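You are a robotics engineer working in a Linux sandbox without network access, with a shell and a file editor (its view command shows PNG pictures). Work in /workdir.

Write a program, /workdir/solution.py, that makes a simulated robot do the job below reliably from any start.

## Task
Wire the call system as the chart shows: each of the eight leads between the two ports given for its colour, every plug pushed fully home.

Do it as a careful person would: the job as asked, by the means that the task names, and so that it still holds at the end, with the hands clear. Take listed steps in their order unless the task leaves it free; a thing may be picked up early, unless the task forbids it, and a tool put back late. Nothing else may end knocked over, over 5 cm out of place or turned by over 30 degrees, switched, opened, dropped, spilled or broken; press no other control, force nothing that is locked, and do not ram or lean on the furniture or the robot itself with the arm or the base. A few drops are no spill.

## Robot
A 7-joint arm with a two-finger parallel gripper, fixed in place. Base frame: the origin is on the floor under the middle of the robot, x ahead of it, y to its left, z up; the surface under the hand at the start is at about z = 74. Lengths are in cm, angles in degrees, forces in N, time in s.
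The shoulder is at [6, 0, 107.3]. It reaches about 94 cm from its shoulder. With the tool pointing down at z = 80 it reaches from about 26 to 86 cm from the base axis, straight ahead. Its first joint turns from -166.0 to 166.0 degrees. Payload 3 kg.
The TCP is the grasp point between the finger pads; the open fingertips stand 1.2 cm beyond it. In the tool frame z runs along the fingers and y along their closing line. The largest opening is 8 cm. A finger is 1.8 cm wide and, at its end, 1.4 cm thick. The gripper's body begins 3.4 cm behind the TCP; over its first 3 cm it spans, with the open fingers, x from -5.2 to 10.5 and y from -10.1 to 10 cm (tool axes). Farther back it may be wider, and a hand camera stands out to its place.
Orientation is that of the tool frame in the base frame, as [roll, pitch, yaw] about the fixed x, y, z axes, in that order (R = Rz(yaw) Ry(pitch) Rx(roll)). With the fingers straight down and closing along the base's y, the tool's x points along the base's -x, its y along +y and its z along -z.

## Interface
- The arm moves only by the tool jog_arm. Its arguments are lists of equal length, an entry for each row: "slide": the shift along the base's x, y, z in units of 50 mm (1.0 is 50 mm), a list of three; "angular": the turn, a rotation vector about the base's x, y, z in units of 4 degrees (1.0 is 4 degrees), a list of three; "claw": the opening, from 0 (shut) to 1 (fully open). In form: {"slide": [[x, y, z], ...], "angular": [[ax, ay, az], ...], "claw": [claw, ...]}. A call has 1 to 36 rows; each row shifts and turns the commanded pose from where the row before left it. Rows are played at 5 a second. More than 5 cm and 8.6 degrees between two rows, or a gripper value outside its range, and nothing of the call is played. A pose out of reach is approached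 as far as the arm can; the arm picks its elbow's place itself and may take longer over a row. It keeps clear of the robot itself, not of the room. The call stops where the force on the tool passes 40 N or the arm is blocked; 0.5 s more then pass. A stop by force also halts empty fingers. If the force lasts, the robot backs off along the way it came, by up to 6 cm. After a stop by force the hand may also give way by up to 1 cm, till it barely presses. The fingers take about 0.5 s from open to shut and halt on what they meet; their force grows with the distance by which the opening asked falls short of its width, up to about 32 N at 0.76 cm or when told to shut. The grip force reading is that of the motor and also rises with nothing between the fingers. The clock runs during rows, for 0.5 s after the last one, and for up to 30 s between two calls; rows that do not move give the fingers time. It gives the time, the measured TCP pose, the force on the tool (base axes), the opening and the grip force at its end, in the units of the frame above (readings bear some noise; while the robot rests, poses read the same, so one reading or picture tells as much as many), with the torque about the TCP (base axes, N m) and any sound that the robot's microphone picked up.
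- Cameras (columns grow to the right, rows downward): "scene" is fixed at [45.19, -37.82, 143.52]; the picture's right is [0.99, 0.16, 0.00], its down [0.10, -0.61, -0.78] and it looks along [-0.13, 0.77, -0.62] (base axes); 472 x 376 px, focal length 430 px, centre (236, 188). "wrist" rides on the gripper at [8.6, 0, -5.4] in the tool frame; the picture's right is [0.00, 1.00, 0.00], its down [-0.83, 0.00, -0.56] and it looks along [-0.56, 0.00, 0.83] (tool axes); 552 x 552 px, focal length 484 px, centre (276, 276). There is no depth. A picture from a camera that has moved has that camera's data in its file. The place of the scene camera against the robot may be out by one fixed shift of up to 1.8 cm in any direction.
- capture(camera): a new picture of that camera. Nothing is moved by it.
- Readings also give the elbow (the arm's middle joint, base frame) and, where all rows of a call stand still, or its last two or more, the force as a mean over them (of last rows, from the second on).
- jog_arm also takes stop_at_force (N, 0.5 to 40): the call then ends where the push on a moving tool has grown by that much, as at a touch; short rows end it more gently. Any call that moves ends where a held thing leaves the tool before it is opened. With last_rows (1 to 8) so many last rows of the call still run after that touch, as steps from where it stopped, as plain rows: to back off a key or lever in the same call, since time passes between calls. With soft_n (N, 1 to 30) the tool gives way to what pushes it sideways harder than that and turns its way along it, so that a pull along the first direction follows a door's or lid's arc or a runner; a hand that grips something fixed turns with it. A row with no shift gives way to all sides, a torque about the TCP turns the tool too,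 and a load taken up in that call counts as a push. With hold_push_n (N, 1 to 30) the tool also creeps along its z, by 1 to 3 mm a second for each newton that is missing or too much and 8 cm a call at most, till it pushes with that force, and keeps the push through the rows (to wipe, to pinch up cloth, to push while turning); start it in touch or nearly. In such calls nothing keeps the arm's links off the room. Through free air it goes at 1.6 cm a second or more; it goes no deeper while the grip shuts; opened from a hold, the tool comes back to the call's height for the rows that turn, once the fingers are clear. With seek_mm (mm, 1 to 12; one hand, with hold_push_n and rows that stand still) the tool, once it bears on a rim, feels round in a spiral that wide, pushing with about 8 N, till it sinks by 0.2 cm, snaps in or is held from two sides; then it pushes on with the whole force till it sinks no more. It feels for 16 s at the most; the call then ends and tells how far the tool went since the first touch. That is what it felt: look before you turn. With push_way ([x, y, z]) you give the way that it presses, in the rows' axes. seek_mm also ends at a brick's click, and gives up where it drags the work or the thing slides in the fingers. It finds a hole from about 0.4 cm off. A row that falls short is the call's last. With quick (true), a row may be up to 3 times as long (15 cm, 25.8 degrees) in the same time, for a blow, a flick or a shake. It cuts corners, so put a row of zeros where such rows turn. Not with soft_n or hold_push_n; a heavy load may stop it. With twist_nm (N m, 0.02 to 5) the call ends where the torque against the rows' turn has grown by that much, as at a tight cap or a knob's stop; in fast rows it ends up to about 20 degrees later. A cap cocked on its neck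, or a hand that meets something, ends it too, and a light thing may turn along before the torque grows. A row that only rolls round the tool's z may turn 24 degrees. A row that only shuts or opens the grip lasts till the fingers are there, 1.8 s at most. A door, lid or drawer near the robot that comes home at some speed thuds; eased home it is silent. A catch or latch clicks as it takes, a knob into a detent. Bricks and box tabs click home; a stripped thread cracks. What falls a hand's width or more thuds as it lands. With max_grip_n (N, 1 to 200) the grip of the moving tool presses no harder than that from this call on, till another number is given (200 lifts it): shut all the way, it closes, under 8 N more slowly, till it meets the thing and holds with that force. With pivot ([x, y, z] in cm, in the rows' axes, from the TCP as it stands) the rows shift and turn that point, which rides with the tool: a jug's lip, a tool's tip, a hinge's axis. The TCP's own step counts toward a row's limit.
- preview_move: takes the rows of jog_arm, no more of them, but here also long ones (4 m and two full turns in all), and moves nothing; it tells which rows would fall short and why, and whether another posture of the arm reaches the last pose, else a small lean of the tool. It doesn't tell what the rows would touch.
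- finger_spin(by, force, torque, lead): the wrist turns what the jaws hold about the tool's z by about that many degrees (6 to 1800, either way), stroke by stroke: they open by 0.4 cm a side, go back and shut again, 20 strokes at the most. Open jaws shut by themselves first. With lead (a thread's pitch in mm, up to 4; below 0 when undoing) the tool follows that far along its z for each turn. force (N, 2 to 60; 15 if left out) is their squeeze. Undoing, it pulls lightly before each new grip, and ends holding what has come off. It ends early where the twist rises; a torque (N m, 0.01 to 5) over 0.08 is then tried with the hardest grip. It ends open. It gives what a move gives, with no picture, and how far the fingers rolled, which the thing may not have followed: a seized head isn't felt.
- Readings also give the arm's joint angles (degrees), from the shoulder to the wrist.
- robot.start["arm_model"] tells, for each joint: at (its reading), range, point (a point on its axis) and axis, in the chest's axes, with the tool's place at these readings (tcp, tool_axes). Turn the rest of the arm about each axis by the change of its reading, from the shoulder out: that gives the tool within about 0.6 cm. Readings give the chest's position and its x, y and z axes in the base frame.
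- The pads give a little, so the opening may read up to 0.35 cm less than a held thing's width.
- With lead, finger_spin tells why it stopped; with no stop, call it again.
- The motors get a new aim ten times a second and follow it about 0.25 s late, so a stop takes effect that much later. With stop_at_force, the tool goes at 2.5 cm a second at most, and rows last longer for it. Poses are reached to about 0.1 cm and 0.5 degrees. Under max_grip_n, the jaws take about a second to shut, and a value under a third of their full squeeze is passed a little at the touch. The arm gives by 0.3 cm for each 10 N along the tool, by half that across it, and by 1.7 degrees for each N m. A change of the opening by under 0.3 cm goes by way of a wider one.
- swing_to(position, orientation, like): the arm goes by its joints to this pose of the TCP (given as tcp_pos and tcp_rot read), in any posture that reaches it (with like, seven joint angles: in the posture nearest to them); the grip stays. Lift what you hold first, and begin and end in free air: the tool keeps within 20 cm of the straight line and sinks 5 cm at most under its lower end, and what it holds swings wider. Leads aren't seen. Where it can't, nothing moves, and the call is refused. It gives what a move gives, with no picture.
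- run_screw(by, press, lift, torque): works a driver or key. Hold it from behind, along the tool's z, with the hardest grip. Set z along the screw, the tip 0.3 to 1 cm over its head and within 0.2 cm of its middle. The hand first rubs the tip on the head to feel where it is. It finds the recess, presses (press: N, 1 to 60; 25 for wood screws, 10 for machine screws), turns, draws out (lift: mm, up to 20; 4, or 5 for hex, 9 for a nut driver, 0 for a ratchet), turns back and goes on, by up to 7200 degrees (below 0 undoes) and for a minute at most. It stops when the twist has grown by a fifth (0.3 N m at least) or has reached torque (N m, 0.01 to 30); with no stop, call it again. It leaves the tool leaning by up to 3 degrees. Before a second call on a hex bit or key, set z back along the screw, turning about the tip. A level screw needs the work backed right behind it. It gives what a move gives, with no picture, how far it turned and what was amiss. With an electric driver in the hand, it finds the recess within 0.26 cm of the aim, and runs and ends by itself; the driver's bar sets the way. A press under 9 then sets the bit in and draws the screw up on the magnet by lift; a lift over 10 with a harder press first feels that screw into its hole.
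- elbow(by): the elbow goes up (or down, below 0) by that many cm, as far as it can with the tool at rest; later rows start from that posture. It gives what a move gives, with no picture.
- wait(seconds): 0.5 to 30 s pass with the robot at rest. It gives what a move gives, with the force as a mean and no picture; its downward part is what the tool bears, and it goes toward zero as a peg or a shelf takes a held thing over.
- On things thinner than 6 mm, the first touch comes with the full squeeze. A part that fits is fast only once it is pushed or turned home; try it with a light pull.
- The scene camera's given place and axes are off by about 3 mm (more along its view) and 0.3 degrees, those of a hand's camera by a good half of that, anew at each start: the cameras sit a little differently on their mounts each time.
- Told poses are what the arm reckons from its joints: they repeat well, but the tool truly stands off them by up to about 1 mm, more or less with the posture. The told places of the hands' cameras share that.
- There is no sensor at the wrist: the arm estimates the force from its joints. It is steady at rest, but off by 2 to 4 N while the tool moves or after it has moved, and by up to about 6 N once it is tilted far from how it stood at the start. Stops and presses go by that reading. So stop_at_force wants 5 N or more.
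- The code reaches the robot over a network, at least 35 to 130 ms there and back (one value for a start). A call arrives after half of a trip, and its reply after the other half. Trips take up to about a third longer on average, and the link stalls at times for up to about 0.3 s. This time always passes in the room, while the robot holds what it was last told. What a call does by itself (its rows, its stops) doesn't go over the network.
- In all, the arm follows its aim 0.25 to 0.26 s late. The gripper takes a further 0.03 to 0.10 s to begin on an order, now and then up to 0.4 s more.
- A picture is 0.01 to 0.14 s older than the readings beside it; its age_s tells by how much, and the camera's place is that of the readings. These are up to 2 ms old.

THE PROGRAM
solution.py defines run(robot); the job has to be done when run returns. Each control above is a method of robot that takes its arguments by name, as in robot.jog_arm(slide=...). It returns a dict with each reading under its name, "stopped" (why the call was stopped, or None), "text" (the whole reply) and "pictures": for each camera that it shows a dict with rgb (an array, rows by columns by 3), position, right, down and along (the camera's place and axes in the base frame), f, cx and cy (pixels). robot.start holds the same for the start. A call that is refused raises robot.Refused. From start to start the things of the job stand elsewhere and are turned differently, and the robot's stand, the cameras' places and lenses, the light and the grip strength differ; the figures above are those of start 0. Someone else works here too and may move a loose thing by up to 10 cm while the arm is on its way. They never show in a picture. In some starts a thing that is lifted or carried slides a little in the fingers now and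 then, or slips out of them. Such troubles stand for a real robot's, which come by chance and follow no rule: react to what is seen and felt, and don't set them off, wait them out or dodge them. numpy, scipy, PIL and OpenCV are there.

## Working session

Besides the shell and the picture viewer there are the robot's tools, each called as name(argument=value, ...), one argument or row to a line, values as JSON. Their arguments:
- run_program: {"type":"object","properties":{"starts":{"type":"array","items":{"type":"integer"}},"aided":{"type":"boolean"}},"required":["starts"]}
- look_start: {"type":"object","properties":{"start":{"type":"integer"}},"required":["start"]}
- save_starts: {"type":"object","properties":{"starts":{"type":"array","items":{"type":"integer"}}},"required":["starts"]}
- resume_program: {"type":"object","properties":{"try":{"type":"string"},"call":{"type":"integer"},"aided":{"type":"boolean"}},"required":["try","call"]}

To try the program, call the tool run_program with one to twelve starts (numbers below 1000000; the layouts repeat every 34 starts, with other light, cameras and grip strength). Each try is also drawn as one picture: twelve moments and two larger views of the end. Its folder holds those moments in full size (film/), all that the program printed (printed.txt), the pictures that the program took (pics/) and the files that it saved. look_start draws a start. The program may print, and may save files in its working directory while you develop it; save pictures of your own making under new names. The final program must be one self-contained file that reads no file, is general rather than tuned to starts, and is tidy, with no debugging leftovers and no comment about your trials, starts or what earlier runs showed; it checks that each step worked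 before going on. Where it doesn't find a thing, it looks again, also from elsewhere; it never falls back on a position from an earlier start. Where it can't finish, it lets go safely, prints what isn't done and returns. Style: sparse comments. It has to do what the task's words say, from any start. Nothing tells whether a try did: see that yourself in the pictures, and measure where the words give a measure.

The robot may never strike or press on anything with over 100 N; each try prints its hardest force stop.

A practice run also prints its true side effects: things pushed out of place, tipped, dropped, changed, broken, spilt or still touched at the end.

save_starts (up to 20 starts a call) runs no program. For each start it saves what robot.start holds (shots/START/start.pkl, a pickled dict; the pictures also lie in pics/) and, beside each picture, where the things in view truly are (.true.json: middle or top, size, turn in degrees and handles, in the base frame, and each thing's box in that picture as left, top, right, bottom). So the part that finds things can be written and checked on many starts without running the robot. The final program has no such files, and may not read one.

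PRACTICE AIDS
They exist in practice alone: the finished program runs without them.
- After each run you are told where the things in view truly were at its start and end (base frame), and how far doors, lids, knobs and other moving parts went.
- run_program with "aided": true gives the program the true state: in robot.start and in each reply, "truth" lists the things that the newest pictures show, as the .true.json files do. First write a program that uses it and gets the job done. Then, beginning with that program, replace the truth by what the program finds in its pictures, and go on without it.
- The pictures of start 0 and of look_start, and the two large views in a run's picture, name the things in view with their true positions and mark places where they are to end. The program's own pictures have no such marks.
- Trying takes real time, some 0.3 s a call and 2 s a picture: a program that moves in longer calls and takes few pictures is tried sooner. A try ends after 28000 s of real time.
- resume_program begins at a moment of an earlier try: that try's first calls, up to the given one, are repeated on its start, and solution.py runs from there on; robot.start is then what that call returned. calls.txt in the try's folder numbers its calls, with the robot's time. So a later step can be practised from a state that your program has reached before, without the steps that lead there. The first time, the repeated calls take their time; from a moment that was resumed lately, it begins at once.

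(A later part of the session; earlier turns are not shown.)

```bash
cd /workdir; ls; wc -l src/*.py; cat src/p0_base.py
```

```text
ba.py
ba2.py
build.py
cal.pkl
coarse.py
exp.py
geo.py
keep_dev.py
lib0.py
lr.py
mkexp.py
mont.py
obs.pkl
obs2.pkl
pics
plugs.pkl
ports.py
rough.pkl
runs
seq.py
shots
sl.py
sol.py
solution.py
src
src_v1
src_v2
src_v3
st1.py
st2.py
start0
t1.py
t10.py
t11.py
t12.py
t13.py
t14.py
t15.py
t16.py
t17.py
t18.py
t19.py
t2.py
t3.py
t4.py
t5.py
t6.py
t7.py
t8.py
t9.py
v
vg.py
   43 src/dev.py
  109 src/p0_base.py
  126 src/p1_rack.py
  278 src/p2_see.py
  251 src/p3_arm.py
  505 src/p4_job.py
 1312 total
"""Wires the call system: finds the rack, then picks up each plug and pushes it into its port.

Rack frame (cm): origin on the table under the middle of the port face, x into the rack, y to the left, z up.
"""
from collections import namedtuple
from functools import partial
from itertools import combinations, islice, permutations, product

import cv2
import numpy as np
from scipy.ndimage import map_coordinates, median_filter
from scipy.optimize import least_squares
from scipy.spatial.transform import Rotation

TABLE, TABLE_FRONT, TABLE_END = 74.0, -34.0, 55.0
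# y from, y to, depth, height
UNITS = [(33.0, 42.5, 8, 6.2), (15.9, 29.6, 10, 7.0), (-9.8, 12.7, 11, 7.4), (-26.6, -13.0, 9, 6.0),
         (-42.5, -28.9, 10, 7.0)]
PORT_Z = 3.47
PORTS = {
    'sender SOUND': ('jack', 40.0), 'sender VIDEO': ('hdmi', 35.5),
    'sound SCREEN': ('jack', 27.0), 'sound LINE': ('jack', 22.8), 'sound USB': ('usb', 18.6),
    'computer VIDEO': ('hdmi', 10.1), 'computer USB': ('usb', 5.8), 'computer SOUND': ('jack', 1.5),
    'computer NET': ('net', -2.8), 'computer POWER': ('dc', -7.1),
    'hub NET 1': ('net', -15.6), 'hub NET 2': ('net', -19.8), 'hub POWER': ('dc', -24.0),
    'power OUT 1': ('dc', -31.5), 'power OUT 2': ('dc', -35.7), 'power NET': ('net', -39.9),
}
CHART = {
    'white': ('sound USB', 'computer USB'), 'pink': ('sender SOUND', 'sound SCREEN'),
    'purple': ('sender VIDEO', 'computer VIDEO'), 'green': ('sound LINE', 'computer SOUND'),
    'red': ('computer POWER', 'power OUT 1'), 'blue': ('computer NET', 'hub NET 1'),
    'orange': ('hub POWER', 'power OUT 2'), 'yellow': ('hub NET 2', 'power NET'),
}
# Size of the plug's body, length of its metal tip, and the outline of the port (height 0: round).
Kind = namedtuple('Kind', 'length width height tip outline')
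KINDS = {
    'jack': Kind(2.8, 1.11, 1.11, 1.4, (0.58, 0)), 'dc': Kind(2.8, 1.11, 1.11, 1.0, (0.76, 0)),
    'usb': Kind(2.8, 1.6, 1.2, 0.9, (1.42, 0.68)), 'hdmi': Kind(2.8, 1.96, 1.2, 0.9, (1.62, 0.66)),
    'net': Kind(2.8, 1.58, 1.2, 1.3, (1.4, 1.0)),
}
BOOT, CABLE = 1.2, 38.0
# Hue and saturation, with the table taken as grey.
HUES = {'pink': (-24, 0.14), 'purple': (265, 0.22), 'green': (122, 0.24), 'red': (2, 0.48),
        'blue': (222, 0.35), 'orange': (25, 0.40), 'yellow': (50, 0.35)}
COLOURS = list(CHART)
CAMERA_AT, CAMERA_ALONG = (8.6, 0, -5.4), (-0.5621, 0, 0.8271)
UP = np.array([0.0, 0.0, 1.0])


def turn(yaw, pitch=0.0, roll=0.0):
    """Rotation in degrees; a positive pitch raises the x axis."""
    return Rotation.from_euler('xyz', [roll, -pitch, yaw], degrees=True).as_matrix()


def wrap(angle):
    return (angle + 180) % 360 - 180


def blur(image, sigma):
    return cv2.GaussianBlur(image, (0, 0), sigma)


def ramp(value, low, high):
    return np.clip((value - low) / (high - low), 0, 1)


def kind_of(colour):
    return KINDS[PORTS[CHART[colour][0]][0]]


class Frame:
    """The rack frame within the base frame."""

    def __init__(self, x, y, yaw, z=TABLE):
        self.origin, self.yaw, self.axes = np.array([x, y, z], float), yaw, turn(yaw)

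    def to_base(self, point):
        return self.origin + self.axes @ point

    def from_base(self, point):
        return (np.asarray(point, float) - self.origin) @ self.axes


BASE = Frame(0, 0, 0, 0)


class View:
    """A picture with its camera placed in a frame; mount is the camera's error (shift, turn)."""

    def __init__(self, picture, frame=BASE, mount=np.zeros(6)):
        axes = np.array([picture['right'], picture['down'], picture['along']], float).T
        self.pos = frame.from_base(np.array(picture['position']) + axes @ mount[:3])
        self.axes = frame.axes.T @ axes @ Rotation.from_rotvec(mount[3:], degrees=True).as_matrix()
        self.f, self.centre = picture['f'], np.array([picture['cx'], picture['cy']]) - 0.5
        self.rgb = picture['rgb']

    def depth(self, points):
        return (points - self.pos) @ self.axes[:, 2]

    def project(self, points):
        local = (points - self.pos) @ self.axes
        return self.centre + self.f * local[..., :2] / np.maximum(local[..., 2:], 0.05)

    def sample(self, image, points, outside=0.0, how=cv2.INTER_LINEAR):
        """The image's values at a 2-D array of points."""
        pixels = self.project(points).astype(np.float32)
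        return cv2.remap(image, pixels[..., 0], pixels[..., 1], how, borderValue=(outside,) * 4)
```

```bash
cd /workdir; cat src/p2_see.py
```

```text
# ---------------------------------------------------------------- seeing the leads

WHITE, EMPTY, HIDDEN, SOLID = COLOURS.index('white'), len(COLOURS), len(COLOURS) + 1, -1


def table_colour(pictures):
    pixels = np.concatenate([p['rgb'][:len(p['rgb']) // 2:4, ::4].reshape(-1, 3) for p in pictures]) + 2.0
    pixels = pixels[pixels.sum(1) > np.median(pixels.sum(1))]
    return np.median(pixels / pixels.mean(1, keepdims=True), 0)


def box_corners(*spans):
    return np.array(list(product(*spans)), float)


class Sight(View):
    """A view with, for each pixel, its lead (label) and how surely it shows each colour (maps)."""

    def __init__(self, picture, frame, mount, table):
        super().__init__(picture, frame, mount)
        balanced = (self.rgb / table).astype(np.float32)
        r, g, b = np.moveaxis(blur(balanced, 0.9) + 6, -1, 0)
        light = (r + g + b) / 3
        across, along = (r - (g + b) / 2) / (3 * light), 0.866 * (g - b) / (3 * light)
        hue, saturation = np.degrees(np.arctan2(along, across)), np.hypot(across, along)
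        nearest = np.argmin([abs(wrap(hue - h)) for h, _ in HUES.values()], 0)
        self.maps = {colour: ramp(saturation / full, 0.22, 0.55) * (nearest == i) * ramp(-abs(wrap(hue - h)), -26, -16)
                     for i, (colour, (h, full)) in enumerate(HUES.items())}
        hidden = self.cover([box_corners((-0.15 if height > 1 else -0.8, depth), (u0 - 0.2, u1 + 0.2), (0, height))
                             for u0, u1, depth, height in UNITS + [(-45.5, 45.5, 12, 0.3)]]
                            + [box_corners((x, x + 5), (-TABLE_END - 40, -TABLE_END), (0,)) for x in range(-45, 30, 5)])
        size = len(light)
        hidden[int(0.71 * size):, :int(0.24 * size)] = hidden[int(0.71 * size):, -int(0.24 * size):] = 1
        vivid = cv2.dilate((np.maximum(sum(self.maps.values()), saturation > 0.07) > 0.15).astype(np.uint8), np.ones((5, 5)))

        # White differs from the table mainly by being a little bluer.
        def background(image, fill):
            small = np.where(vivid | hidden, fill, image)[2::6, 2::6]
            return cv2.resize(blur(median_filter(small, 21, mode='nearest'), 3), image.shape[::-1])

        r, g, b = np.moveaxis(np.log(blur(balanced * (1 - vivid[..., None]), 1.6) + 2), -1, 0)
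        blueness = b - (r + g) / 2
        self.light = light / background(light, np.median(light[:size // 2]))
        self.maps['white'] = (ramp(blueness - background(blueness, 0), 0.014, 0.038)
                              * ramp(self.light, 0.55, 0.7) * (1 - vivid))
        stack = np.array([self.maps[colour] for colour in COLOURS])
        self.label = np.where(stack.max(0) > 0.5, stack.argmax(0), EMPTY).astype(np.uint8)
        self.label[hidden > 0] = HIDDEN

    def cover(self, parts, margin=0):
        """The pixels of these convex parts, each given by its corners."""
        mask = np.zeros(self.rgb.shape[:2], np.uint8)
        for corners in parts:
            if self.depth(corners).max() > 1:
                cv2.fillConvexPoly(mask, cv2.convexHull(self.project(corners).clip(-2e4, 2e4).round().astype(np.int32)), 1)
        return cv2.dilate(mask, np.ones((2 * margin + 1,) * 2))

    def without(self, plugs):
        """The labels with these plugs marked as something in the way."""
        label = self.label.copy()
        for plug in plugs:
            body, boot, tip = plug.outlines()
            label[(self.cover([body, boot, tip], 5) > 0) & (label == COLOURS.index(plug.colour))] = HIDDEN
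            label[(self.cover([tip], 8) > 0) & (label == WHITE)] = HIDDEN
        return label

    def evidence(self, colour):
        """How surely each pixel shows the colour, and whether it can tell: other things may be in front."""
        other = (self.label != COLOURS.index(colour)) & (self.label != EMPTY)
        return self.maps[colour].astype(np.float32), 1 - cv2.dilate(other.astype(np.float32), np.ones((5, 5)))


class Plug:
    """A plug's body: its middle, and its turn in degrees with x toward the tip."""

    def __init__(self, colour, pose, quality=0.0):
        self.colour, self.kind, self.pose, self.quality = colour, kind_of(colour), np.array(pose, float), quality
        self.pos, (self.yaw, self.pitch, self.roll) = self.pose[:3], self.pose[3:]
        self.axes = turn(self.yaw, self.pitch, self.roll)

    def at(self, along):
        return self.pos + along * self.axes[:, 0]

    def outlines(self):
        """Corners of the body, of the boot behind it, and of the tip."""
        length, width, height, tip, outline = self.kind
        angles = np.radians(np.arange(22.5, 360, 45))
        ring = np.stack([np.cos(angles), np.sin(angles)], -1) / np.cos(angles[0])
        section, metal = ring * width / 2, ring * (outline[0] - 0.15) / 2
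        if outline[1]:
            section = np.sign(ring) * [width / 2, height / 2] - 0.08 * np.sign(ring) * (abs(ring) < 0.9)
            metal = np.sign(ring) * (np.array(outline) - 0.1) / 2
        end = length / 2
        parts = (((-end, section), (end, section)), ((-end - BOOT, 0.25 * ring), (-end, 0.36 * ring)),
                 ((end, metal), (end + tip, metal)))
        return [self.pos + np.array([(x, *p) for x, cut in part for p in cut]) @ self.axes.T for part in parts]

    def shell(self, boot=1.0):
        """Small solid balls along its edges, like those of clutter; the boot is taken so many times as long."""
        points = np.concatenate([np.linspace(part[8:], part[8:] + stretch * (part[:8] - part[8:]), 10).reshape(-1, 3)
                                 for part, stretch in zip(self.outlines(), (1, boot, 1))])
        return np.c_[points, np.tile([0.05, SOLID], (len(points), 1))]


def silhouette(view, corners, pixels, softness):
    hull = cv2.convexHull(view.project(corners).astype(np.float32))[:, 0].astype(float)
    edges = np.roll(hull, -1, 0) - hull
    normals = edges[:, ::-1] * [1, -1] / (np.linalg.norm(edges, axis=1, keepdims=True) + 1e-9)
    outside = (normals @ pixels.T - (normals * hull).sum(1, keepdims=True)).max(0)
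    return 0.5 - 0.5 * np.tanh(outside / softness)


def fit_plug(sights, guess, spread, twin=None):
    """Fits the plug's silhouette to the sights; spread is how far each part of the pose may leave the guess."""
    plug, upper = guess, guess.outlines()[0][:, 2] > guess.pos[2]
    for fuzz in (0.2, 0.07):
        patches = []
        for sight in sights:
            scale = sight.f / max(sight.depth(plug.pos), 4)
            region = sight.cover([np.concatenate(plug.outlines()[:2])], int(scale * (0.25 + 2 * fuzz)))
            stride = max(1, int(scale * fuzz))
            rows, cols = (i * stride for i in np.nonzero(region[::stride, ::stride]))
            shown, known = sight.evidence(plug.colour)
            pixels, weight = np.stack([cols, rows], -1).astype(float), known[rows, cols]
            shown = blur(shown, 0.7 * scale * fuzz)[rows, cols]
            if twin:
                weight = weight * (1 - sight.cover(twin.outlines()[:2], int(0.12 * scale))[rows, cols] * (shown > 0.3))
            if len(pixels):
                patches.append((sight, pixels, shown, weight, scale * fuzz, stride / scale))
        if not patches:
            return Plug(plug.colour, plug.pose)

        def models(pose):
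            body, boot, tip = Plug(plug.colour, pose).outlines()
            for sight, pixels, shown, _, softness, _ in patches:
                whole, rear = (silhouette(sight, part, pixels, softness) for part in (body, boot))
                if plug.colour == 'white':
                    # Its shaded sides take on the table's tint, and its metal tip may pass for white.
                    top, metal = (silhouette(sight, part, pixels, softness) for part in (body[upper], tip))
                    whole = np.clip(shown, top, np.maximum(whole, metal))
                yield np.maximum(whole, rear)

        def errors(pose):
            return np.concatenate([(model - shown) * weight * size / 0.07
                                   for model, (_, _, shown, weight, _, size) in zip(models(pose), patches)]
                                  + [(pose - guess.pose) / spread])

        steps = np.array([0.01, 0.01, 0.01, 0.5, 0.5, 1.0])

        def slopes(pose):
            return ((np.array([errors(pose + d) for d in np.diag(steps)]) - errors(pose)) / steps[:, None]).T

        plug = Plug(plug.colour, least_squares(errors, plug.pose, slopes, x_scale=steps, max_nfev=15, ftol=1e-3).x)
    hit = miss = 0
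    for model, (_, _, shown, weight, _, size) in zip(models(plug.pose), patches):
        hit += np.sum(model * shown * weight) * size ** 2
        miss += np.sum((model - shown) ** 2 * weight) * size ** 2
    return Plug(plug.colour, plug.pose, hit / (hit + 3 * miss + 0.2 * len(patches)))


def spot_plugs(sights, colour, xs, ys, heights):
    """Likely places of plugs of a colour within the spans xs and ys, best first."""
    step, (length, width) = 0.2, kind_of(colour)[:2]
    x, y = np.meshgrid(np.arange(xs[0] - 3, xs[1] + 3, step), np.arange(ys[0] - 3, ys[1] + 3, step), indexing='ij')
    grid = np.stack(np.meshgrid(*[np.arange(-15, 16) * step] * 2, indexing='ij'), -1)
    images = [np.dstack([(2 * shown - 1) * known, 1.0 * (s.label != HIDDEN)]).astype(np.float32)
              for s in sights for shown, known in [s.evidence(colour)]]
    best, poses = np.full(x.shape, -9.0), np.zeros(x.shape + (2,))
    for z in heights:
        total = sum(s.sample(image, np.stack([x, y, 0 * x + z], -1)) for s, image in zip(sights, images))
        top = total[..., 0] / np.maximum(total[..., 1], 1)
        for yaw in range(-180, 180, 15) if top.max() > 0.5 else ():
            a, u = np.moveaxis(grid @ turn(yaw)[:2, :2], -1, 0)
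            beyond, behind = abs(a) - length / 2, a < 0
            shape = ((1.0, (beyond < -0.1) & (abs(u) < width / 2 - 0.1)),
                     (0.35, behind & (beyond > 0.3) & (beyond < 1.5) & (abs(u) < 0.22)),
                     (-0.25, ~behind & (beyond > 1.0) & (beyond < 1.6) & (abs(u) < 0.5)))
            for side in (u, -u):
                zones = shape + ((-0.25, (beyond < 0) & (abs(side - width / 2 - 0.6) < 0.25)),
                                 (-0.2, behind & (abs(beyond - 1.0) < 0.4) & (abs(abs(u) - 0.9) < 0.2)))
                score = cv2.filter2D(top, -1, sum(w * zone / zone.sum() for w, zone in zones)) - 0.03 * z
                poses[score > best] = z, yaw
                best = np.maximum(best, score)
    best[(x < xs[0]) | (x > xs[1]) | (y < ys[0]) | (y > ys[1])] = -9
    found = []
    while best.max() > 0.9 and len(found) < 4:
        at = np.unravel_index(best.argmax(), best.shape)
        found.append(Plug(colour, [x[at], y[at], *poses[at], 0, 0], best[at]))
        local = (np.stack([x, y, 0 * x + found[-1].pos[2]], -1) - found[-1].pos) @ found[-1].axes
        best[(abs(local[..., 0]) < 2.2) & (abs(local[..., 1]) < width - 0.25)] = -9
    return found


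def trace(sights, plug, length):
    """Follows the cable from a plug's boot. Gives points half a cm apart, and how well each is seen (-1 to 1)."""
    images = []
    for sight in sights:
        own = sight.label == COLOURS.index(plug.colour)
        depth, gap = (cv2.distanceTransform(m.astype(np.uint8), cv2.DIST_L2, 5) for m in (own, sight.label == EMPTY))
        images.append(np.dstack([depth + own - gap, sight.label != HIDDEN]).astype(np.float32))
    bends = np.array(list(product(np.arange(-32, 33, 8), np.arange(-16, 17, 8))), float)
    paths = np.r_[plug.at(-plug.kind.length / 2 - BOOT), 1][None, None]
    headings, scores = np.array([[plug.yaw + 180, -plug.pitch]]), np.zeros(1)
    for _ in range(int(2 * length)):
        headings = headings[:, None] + bends
        yaw, pitch = np.radians(np.moveaxis(headings, -1, 0))
        points = paths[:, -1:, :3] + 0.5 * np.stack([np.cos(yaw) * np.cos(pitch), np.sin(yaw) * np.cos(pitch), np.sin(pitch)], -1)
        headings[points[..., 2] < 0.2, 1] = 0
        points[..., 2] = np.maximum(points[..., 2], 0.2)
        values = [(np.clip(found[..., 0] * s.depth(points) / s.f / 0.2, -1, 1), found[..., 1])
                  for s, image in zip(sights, images) for found in [s.sample(image, points)]]
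        total, views = np.sum(values, 0)
        seen = total / np.maximum(views, min(2, len(sights)))
        scores = (scores[:, None] + seen - (bends ** 2).sum(1) / 40 ** 2 - 0.02 * points[..., 2]).ravel()
        order = np.argsort(-scores)[:1500]
        states = np.c_[points.reshape(-1, 3)[order] / 0.12, headings.reshape(-1, 2)[order] / 12].round()
        keep = order[np.sort(np.unique(states, axis=0, return_index=True)[1])[:150]]
        paths = np.concatenate([paths[keep // len(bends)], np.dstack([points, seen]).reshape(-1, 1, 4)[keep]], 1)
        headings, scores = headings.reshape(-1, 2)[keep], scores[keep]
    return paths[0, :, :3], paths[0, :, 3]


def find_plugs(sights, colour, xs, ys, heights):
    """The plugs of a colour within the spans xs and ys, best first."""
    spread = np.array([1, 1, 0.3, 30, 8, 8] if len(sights) > 1 else [1, 1, 0.1, 30, 3, 5])

    def settle(spot, twin=None):
        best = None
        for yaw, roll in ((0, 0), (180, 0), (0, 90))[:2 + bool(spot.kind.outline[1] and len(sights) > 1)]:
            plug = fit_plug(sights, Plug(colour, spot.pose + [0, 0, 0, yaw, 0, roll]), spread, twin)
            sunk = max(plug.kind.height / 2 - 0.2 - plug.pos[2], 0)
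            plug.quality += 0.15 * (trace(sights, plug, 2.5)[1][1:].mean() - 0.8) - roll / 3000 - 0.3 * sunk
            best = plug if best is None or plug.quality > best.quality else best
            if best.quality > 0.74:
                break
        return best

    spots = spot_plugs(sights, colour, xs, ys, heights)
    plugs = []
    for i, spot in enumerate(spots):
        twins = [p for p in plugs + spots[i + 1:2] if np.linalg.norm(p.pos - spot.pos) < spot.kind.width + 2]
        plug = settle(spot, twins[0] if twins else None)
        if plug.quality > 0.45 and all(np.linalg.norm(plug.pos - p.pos) > 0.8 * plug.kind.height for p in plugs):
            plugs.append(plug)
    return sorted(plugs, key=lambda p: -p.quality)[:2]


def plugs_round(sights, colour, middle, reach):
    x, y, _ = middle
    return find_plugs(sights, colour, (x - reach, min(x + reach, -0.5)), (y - reach, y + reach), [0.6, 1.2, 1.8, 2.5, 3.3])


def clutter(sights, middle, plugs):
    """Balls that fill the leads round a place, these plugs left out: rows of x, y, z, radius and colour."""
    step = 0.125
    flat = np.arange(-6.5, 6.5, step)
    points = np.stack(np.meshgrid(middle[0] + flat, middle[1] + flat, np.arange(0.2, 6, step), indexing='ij'), -1)
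    points = points.reshape(-1, 3)
    points = points[points[:, 0] < 0]
    labels, radii = np.zeros((0, len(points)), np.uint8), np.zeros((0, len(points)))
    for sight in sights:
        label = sight.without(plugs)
        label[(cv2.dilate((label == WHITE).astype(np.uint8), np.ones((5, 5))) > 0) & (label == EMPTY)] = WHITE
        label = np.pad(label, 1, constant_values=HIDDEN)
        inside = sum(cv2.distanceTransform((label == i).astype(np.uint8), cv2.DIST_L2, 5) for i in range(EMPTY))
        cols, rows = (sight.project(points) + 1.5).clip(0, len(label) - 1).astype(int).T
        labels = np.r_[labels, [label[rows, cols]]]
        radii = np.r_[radii, [inside[rows, cols] * sight.depth(points) / sight.f]]
        keep = labels[-1] != EMPTY
        points, labels, radii = points[keep], labels[:, keep], radii[:, keep]
    balls = []
    for i in range(EMPTY):
        radius = np.where(labels == i, radii, 9).min(0)
        keep = ((labels == i).sum(0) >= 2) & (radius > 0.11)
        balls.append(np.c_[points[keep], np.minimum(radius[keep], 0.55), np.full(keep.sum(), i)])
    return np.concatenate(balls)
```

```bash
cd /workdir; cat src/p3_arm.py
```

```text
# ---------------------------------------------------------------- the arm and its hand

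FLIP = np.diag([-1.0, 1.0, -1.0])
FINGERTIP, PAD, FINGER = 1.2, 0.9, 1.4
FLANGE, WRIST_OFFSET, STRETCH = 21.0, 8.8, 71.9
# A hand pose has its axes x ahead (away from the camera), y along the closing line and z up the fingers.
Pose = namedtuple('Pose', 'pos axes')


def angles(axes):
    """Yaw and lean of a hand."""
    return np.degrees([np.arctan2(axes[1, 0], axes[0, 0]), np.arcsin(axes[2, 0])])


def shifted(pose, shift=(0, 0, 0), back=0.0):
    """The pose moved by a shift, and drawn back along its fingers."""
    return Pose(pose.pos + shift + back * pose.axes[:, 2], pose.axes)


class Arm:
    def __init__(self, robot):
        self.robot, self.reply, self.frame = robot, robot.start, BASE
        self.shoulder = np.array(robot.start['chest position']) + robot.start['arm_model']['point'][0]
        self.wrist_range = robot.start['arm_model']['range'][-1]
        self.gap, self.offsets, self.sounds = robot.start['finger_gap'], [], set()
        self.take_stock()

    def told(self):
        return Pose(np.array(self.reply['tcp_pos'], float),
                    Rotation.from_euler('xyz', self.reply['tcp_rot'], degrees=True).as_matrix() @ FLIP)

    def take_stock(self):
        self.aim = self.told()

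    def offset(self):
        """How far the TCP, as the hand camera's place gives it, stands off its reading."""
        return np.mean(self.offsets, 0) if self.offsets else np.zeros(3)

    def aim_in_frame(self):
        return self.pose(self.aim)

    def pose(self, told=None):
        pos, axes = told or self.told()
        return Pose(self.frame.from_base(pos + self.offset()), self.frame.axes.T @ axes)

    def wrist(self, pose):
        """The wrist seen from the shoulder: how far out, how far up the fingers, and its twist."""
        axes = self.frame.axes @ pose.axes
        x, y, z = (self.frame.to_base(pose.pos) - self.shoulder + FLANGE * axes[:, 2]) @ axes
        return np.hypot(x, y) - WRIST_OFFSET, z, np.degrees(np.arctan2(y, x))

    def reaches(self, pose, margin=1.5):
        out, up, twist = self.wrist(pose)
        return (14 < np.hypot(out, up) < STRETCH - margin and abs(twist) < 135
                and self.wrist_range[0] + 10 < twist < self.wrist_range[1] - 10)

    def cramp(self, pose):
        """By how many cm a pose is too near the robot for a plain posture of the arm."""
        out, up, _ = self.wrist(pose)
        return max(23 - np.hypot(out, up), 0) + 0.7 * max(-up - out, 0)

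    def call(self, control, **arguments):
        reply = control(**arguments)
        self.sounds |= {sound for sound in ('snap', 'pop') if sound in str(reply.get('heard'))}
        return reply

    def jog(self, rows, **options):
        self.reply = self.call(self.robot.jog_arm, slide=[(r[:3] / 5).tolist() for r in rows],
                               angular=[(r[3:] / 4).tolist() for r in rows],
                               claw=[float(min(self.gap / 8, 1))] * len(rows), **options)
        log_move(self, options)  #DBG
        return not self.reply['stopped'] and 'out of reach' not in self.reply['text']

    def move(self, *poses, gap=None, step=3.5, rest=0, **options):
        """Goes through the poses at step cm a row. False if it was stopped on the way."""
        self.gap = self.gap if gap is None else gap
        rows = []
        for pose in poses:
            pos, axes = self.frame.to_base(pose.pos) - self.offset(), self.frame.axes @ pose.axes
            change = np.r_[pos - self.aim.pos, Rotation.from_matrix(axes @ self.aim.axes.T).as_rotvec(degrees=True)]
            count = int(max(np.linalg.norm(change[:3]) / step, np.linalg.norm(change[3:]) / 7)) + 1
            rows += [change / count] * count
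            self.aim = Pose(pos, axes)
        rows += [np.zeros(6)] * rest
        done = all(self.jog(rows[i:i + 36], **options) for i in range(0, len(rows), 36))
        if not done or rest > 1:
            self.take_stock()
        return done

    def feel(self, *poses, force=12, step=0.5, **options):
        """Moves slowly, and stops at a touch or a tug."""
        return self.move(*poses, step=step, stop_at_force=force, **options)

    def contorted(self):
        return max(abs(self.reply['joint angles'][i]) for i in (2, 4)) > 75

    def straighten(self, pose=None):
        """Raises the elbow, or swings to a pose in the arm's plain posture."""
        try:
            if pose is None:
                self.reply = self.call(self.robot.elbow, by=20)
            else:
                pos, axes = self.frame.to_base(pose.pos), self.frame.axes @ pose.axes
                like = [np.degrees(np.arctan2(*(pos - self.shoulder)[1::-1])), 0, 0, 120, 0, 60, self.wrist(pose)[2]]
                self.reply = self.call(self.robot.swing_to, position=pos.tolist(), like=[float(a) for a in like],
                                       orientation=Rotation.from_matrix(axes @ FLIP).as_euler('xyz', degrees=True).tolist())
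                log('SWING', self.reply['joint angles'])  #DBG
        except self.robot.Refused:
            return
        self.take_stock()

    def heard(self, sound):
        """Whether that sound was heard since it was last asked for."""
        heard, self.sounds = sound in self.sounds, self.sounds - {sound}
        return heard

    def grip(self, gap, force=200):
        """Opens or shuts the fingers where they are, and gives the opening reached."""
        self.gap = gap
        self.jog([np.zeros(6)] * 2, max_grip_n=force)
        return self.reply['finger_gap']

    def photo(self, settled=False):
        reply = self.call(self.robot.capture, camera='wrist')
        picture = reply['pictures']['wrist']
        if settled:
            pos, axes = self.told()
            self.offsets.append(np.array(picture['position']) - pos - axes @ FLIP @ CAMERA_AT)
        log_photo(reply)  #DBG
        return picture


def underside(gap):
    """Points on the lower side of the hand: body, the box ahead of it, camera and fingers."""
    def patch(xs, ys, z):
        return [(x, y, z) for x in np.linspace(*xs, 3) for y in np.linspace(*ys, int((ys[1] - ys[0]) / 1.5) + 2)]

    outer = gap / 2 + FINGER
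    return np.array(patch((-2.3, 2.3), (-10.2, 10.2), 3.4) + patch((2.3, 5.4), (-1.7, 1.7), 4.5)
                    + patch((-10.5, -2.3), (-2.5, 2.5), 4.7) + patch((-1, 1), (-outer, outer), -FINGERTIP)
                    + patch((-1.1, 1.1), (-outer - 1.3, outer + 1.3), 2.3))


def lowest(axes):
    """How far the fingertips reach below the TCP."""
    return FINGERTIP * axes[2, 2] + PAD * abs(axes[2, 0])


def hindrance(pose, gap, balls, swept=np.inf, margin=0.0):
    """Roughly the length of cable in the fingers' way; what is above the height swept gets pushed aside."""
    x, y, z = ((balls[:, :3] - pose.pos) @ pose.axes).T
    radius, y = balls[:, 3] + margin, abs(y)
    level = ramp(z + radius + FINGERTIP, 0.0, 0.25) * ramp(PAD + radius - abs(x), -0.2, 0.1)
    outer = gap / 2 + FINGER + 0.7 * np.clip(z - 0.7, 0, 1.8)
    under = level * ramp(y + radius - gap / 2, -0.15, 0.1) * ramp(outer + radius - y, -0.15, 0.1)
    between = level * ramp(gap / 2 + 0.8 - y, 0, 0.8)
    stays = 1 - 0.92 * ramp(balls[:, 2] - swept, -0.3, 0.1)
    solid = np.where(balls[:, 4] == SOLID, 30, 12 * (balls[:, 3] > 0.33) * stays)
    return np.sum(stays * np.maximum(0.6 * under, 2 * between) + solid * np.maximum(under, between)) / 45


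# ---------------------------------------------------------------- choosing a hold

# The shut fingers come down at entry, slide over to hover, open to gap, and sink to pose.
Hold = namedtuple('Hold', 'cost pose gap hover entry detail')
NO_HOLD = Hold(np.inf, *[None] * 5)


class Planner:
    def __init__(self, arm, seated):
        self.arm, self.seated, self.failures = arm, seated, []

    def allows(self, pose, gap):
        """Whether the hand gets there, and keeps off the units and their plugs on its way down."""
        points = pose.pos + underside(gap) @ pose.axes.T
        x, y, z = np.concatenate([points + back * pose.axes[:, 2] for back in (0, 2.5, 5)]).T
        boxes = [(-0.45, u0 - 1.2, u1 + 1.2, height + 0.3) for u0, u1, _, height in UNITS] + [(-1.3, -47, 47, 0.7)]
        boxes += [(-4.3, PORTS[name][1] - 1.5, PORTS[name][1] + 1.5, PORT_Z + 0.85) for name in self.seated]
        return self.arm.reaches(pose, 1.0) and not any(
            ((x > front) & (y > y0) & (y < y1) & (z < top)).any() for front, y0, y1, top in boxes)

    def way_in(self, hover, balls):
        """The cost and the pose of the best place near hover for the shut fingers to come down."""
        solid, best = balls[balls[:, 4] == SOLID], (np.inf, None)
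        cables = balls[(balls[:, 4] != SOLID) & (balls[:, 2] > hover.pos[2] - FINGERTIP - 0.4)]
        for reach, way in [(0, 0), *product(np.arange(0.7, 4.3, 0.7), range(0, 360, 30))]:
            if 0.08 * reach < best[0]:
                shift = reach * turn(way)[:, 0]
                entry = shifted(hover, shift)
                cost = (0.08 * reach + hindrance(entry, 0.3, cables, margin=0.2) + hindrance(entry, 0.3, solid)
                        + hindrance(shifted(hover, shift / 2), 0.3, solid))
                if cost < best[0] and self.allows(entry, 0.3):
                    best = (cost, entry)
        return best

    def choose(self, options, balls):
        """The best of the options: each has a cost, pose, gap, the height to slide in at, and a detail."""
        rated = []
        for cost, pose, gap, level, detail in options:
            near = balls[np.linalg.norm(balls[:, :2] - pose.pos[:2], axis=1) < gap / 2 + 3.5]
            cost += sum(0.7 * np.exp(-np.sum((pose.pos - place) ** 2)) for place in self.failures)
            cost += 0.1 * (self.arm.cramp(pose) + self.arm.cramp(shifted(pose, back=4.5)))
            rated.append((cost + hindrance(pose, gap, near, level), pose, gap, level, detail))
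        allowed = (option for option in sorted(rated, key=lambda option: option[0]) if self.allows(*option[1:3]))
        best = NO_HOLD
        for cost, pose, gap, level, detail in islice(allowed, 25):
            if cost < best.cost:
                hover = shifted(pose, back=(level + lowest(pose.axes) - pose.pos[2]) / pose.axes[2, 2])
                more, entry = self.way_in(hover, balls)
                best = Hold(cost + more, pose, gap, hover, entry, detail) if cost + more < best.cost else best
        return best

    def grip(self, plug, balls, leans):
        """A hold on a plug's sides. Its detail is the lean that the hand has once the plug is level."""
        kind, options = plug.kind, []
        roll = np.radians(plug.roll if kind.outline[1] else 0)
        width = max(kind.width * abs(np.cos(roll)) + kind.height * abs(np.sin(roll)) - 0.1, kind.width)
        level = plug.outlines()[0][:, 2].max() + 0.15
        skews = (0, 12, -12, 22, -22, 32, -32, np.clip(-wrap(plug.yaw), -32, 32))
        for lean, skew, along, high, room in product(leans, skews, (-0.35, 0.05, -0.75, -1.15), (0.28, 0.52), (0.5, 0.28, 0.8)):
            if -15 < lean + plug.pitch < 23 and (abs(skew) < 25 or along < 0):
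                cost = (0.012 * (lean - leans[0]) + (skew / 45) ** 2 + 0.5 * (along + 0.35) ** 2 + 0.4 * (high - 0.28)
                        + 0.5 * abs(room - 0.5) + np.sin(roll) ** 2)
                axes, middle = turn(plug.yaw + skew, lean + plug.pitch), plug.at(along)
                rise = max(middle[2] - kind.height / 2, 0) + high + lowest(axes) - middle[2]
                slant = np.radians(abs(skew))
                options.append((cost, Pose(middle + axes[:, 2] * rise / axes[2, 2], axes),
                                width / np.cos(slant) + 2 * PAD * np.tan(slant) + 2 * room, level, lean))
        return self.choose(options, balls)

    def pinch(self, plug, line, seen, balls, middle):
        """A hold on a plug's cable near middle. Its detail is the cable's heading and the length up to the plug."""
        apart = (balls[:, None, :3] - line) * [1, 1, 0.45]
        own = np.linalg.norm(apart, axis=2).min(1) < np.where(balls[:, 4] == COLOURS.index(plug.colour), 0.55, 0.15)
        options = []
        for i in range(len(line) - 2):
            if seen[:i + 3].mean() < 0.5 or seen[max(i - 1, 0):i + 2].min() < 0.3 or np.linalg.norm(line[i] - middle) > 4:
                continue
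            stretch = line[max(i - 2, 0):i + 3]
            heading = np.degrees(np.arctan2(*(stretch[0] - stretch[-1])[1::-1]))
            skews = (0, 20, -20, 40, -40, 55, -55, np.clip(-heading, -55, 55))
            levels = sorted({max(line[i, 2] - below, 0.08) for below in (1.4, 0.65)})
            for flip, skew, tilt, room, level in product((0, 180), skews, (0, 9, 18, -9), (0.5, 0.3), levels):
                cost = (0.035 * i + flip / 500 + (skew / 90) ** 2 + 0.008 * abs(tilt) + 0.5 - room + 0.5 * (1 - seen[i])
                        + 0.6 * (level - levels[0]))
                axes = turn(heading + flip + skew, tilt)
                rise = level + lowest(axes) - line[i, 2]
                pose = Pose(line[i] + axes[:, 2] * rise / axes[2, 2] + axes[:, 0] * tilt / 45, axes)
                gap = 2 * (abs((stretch - pose.pos) @ axes[:, 1]).max() + 0.25 + room)
                options.append((cost, pose, gap, line[i, 2] + 0.7, (heading, plug.kind.length / 2 + BOOT + i / 2)))
        return self.choose(options, np.r_[balls[~own], plug.shell(0)])
```

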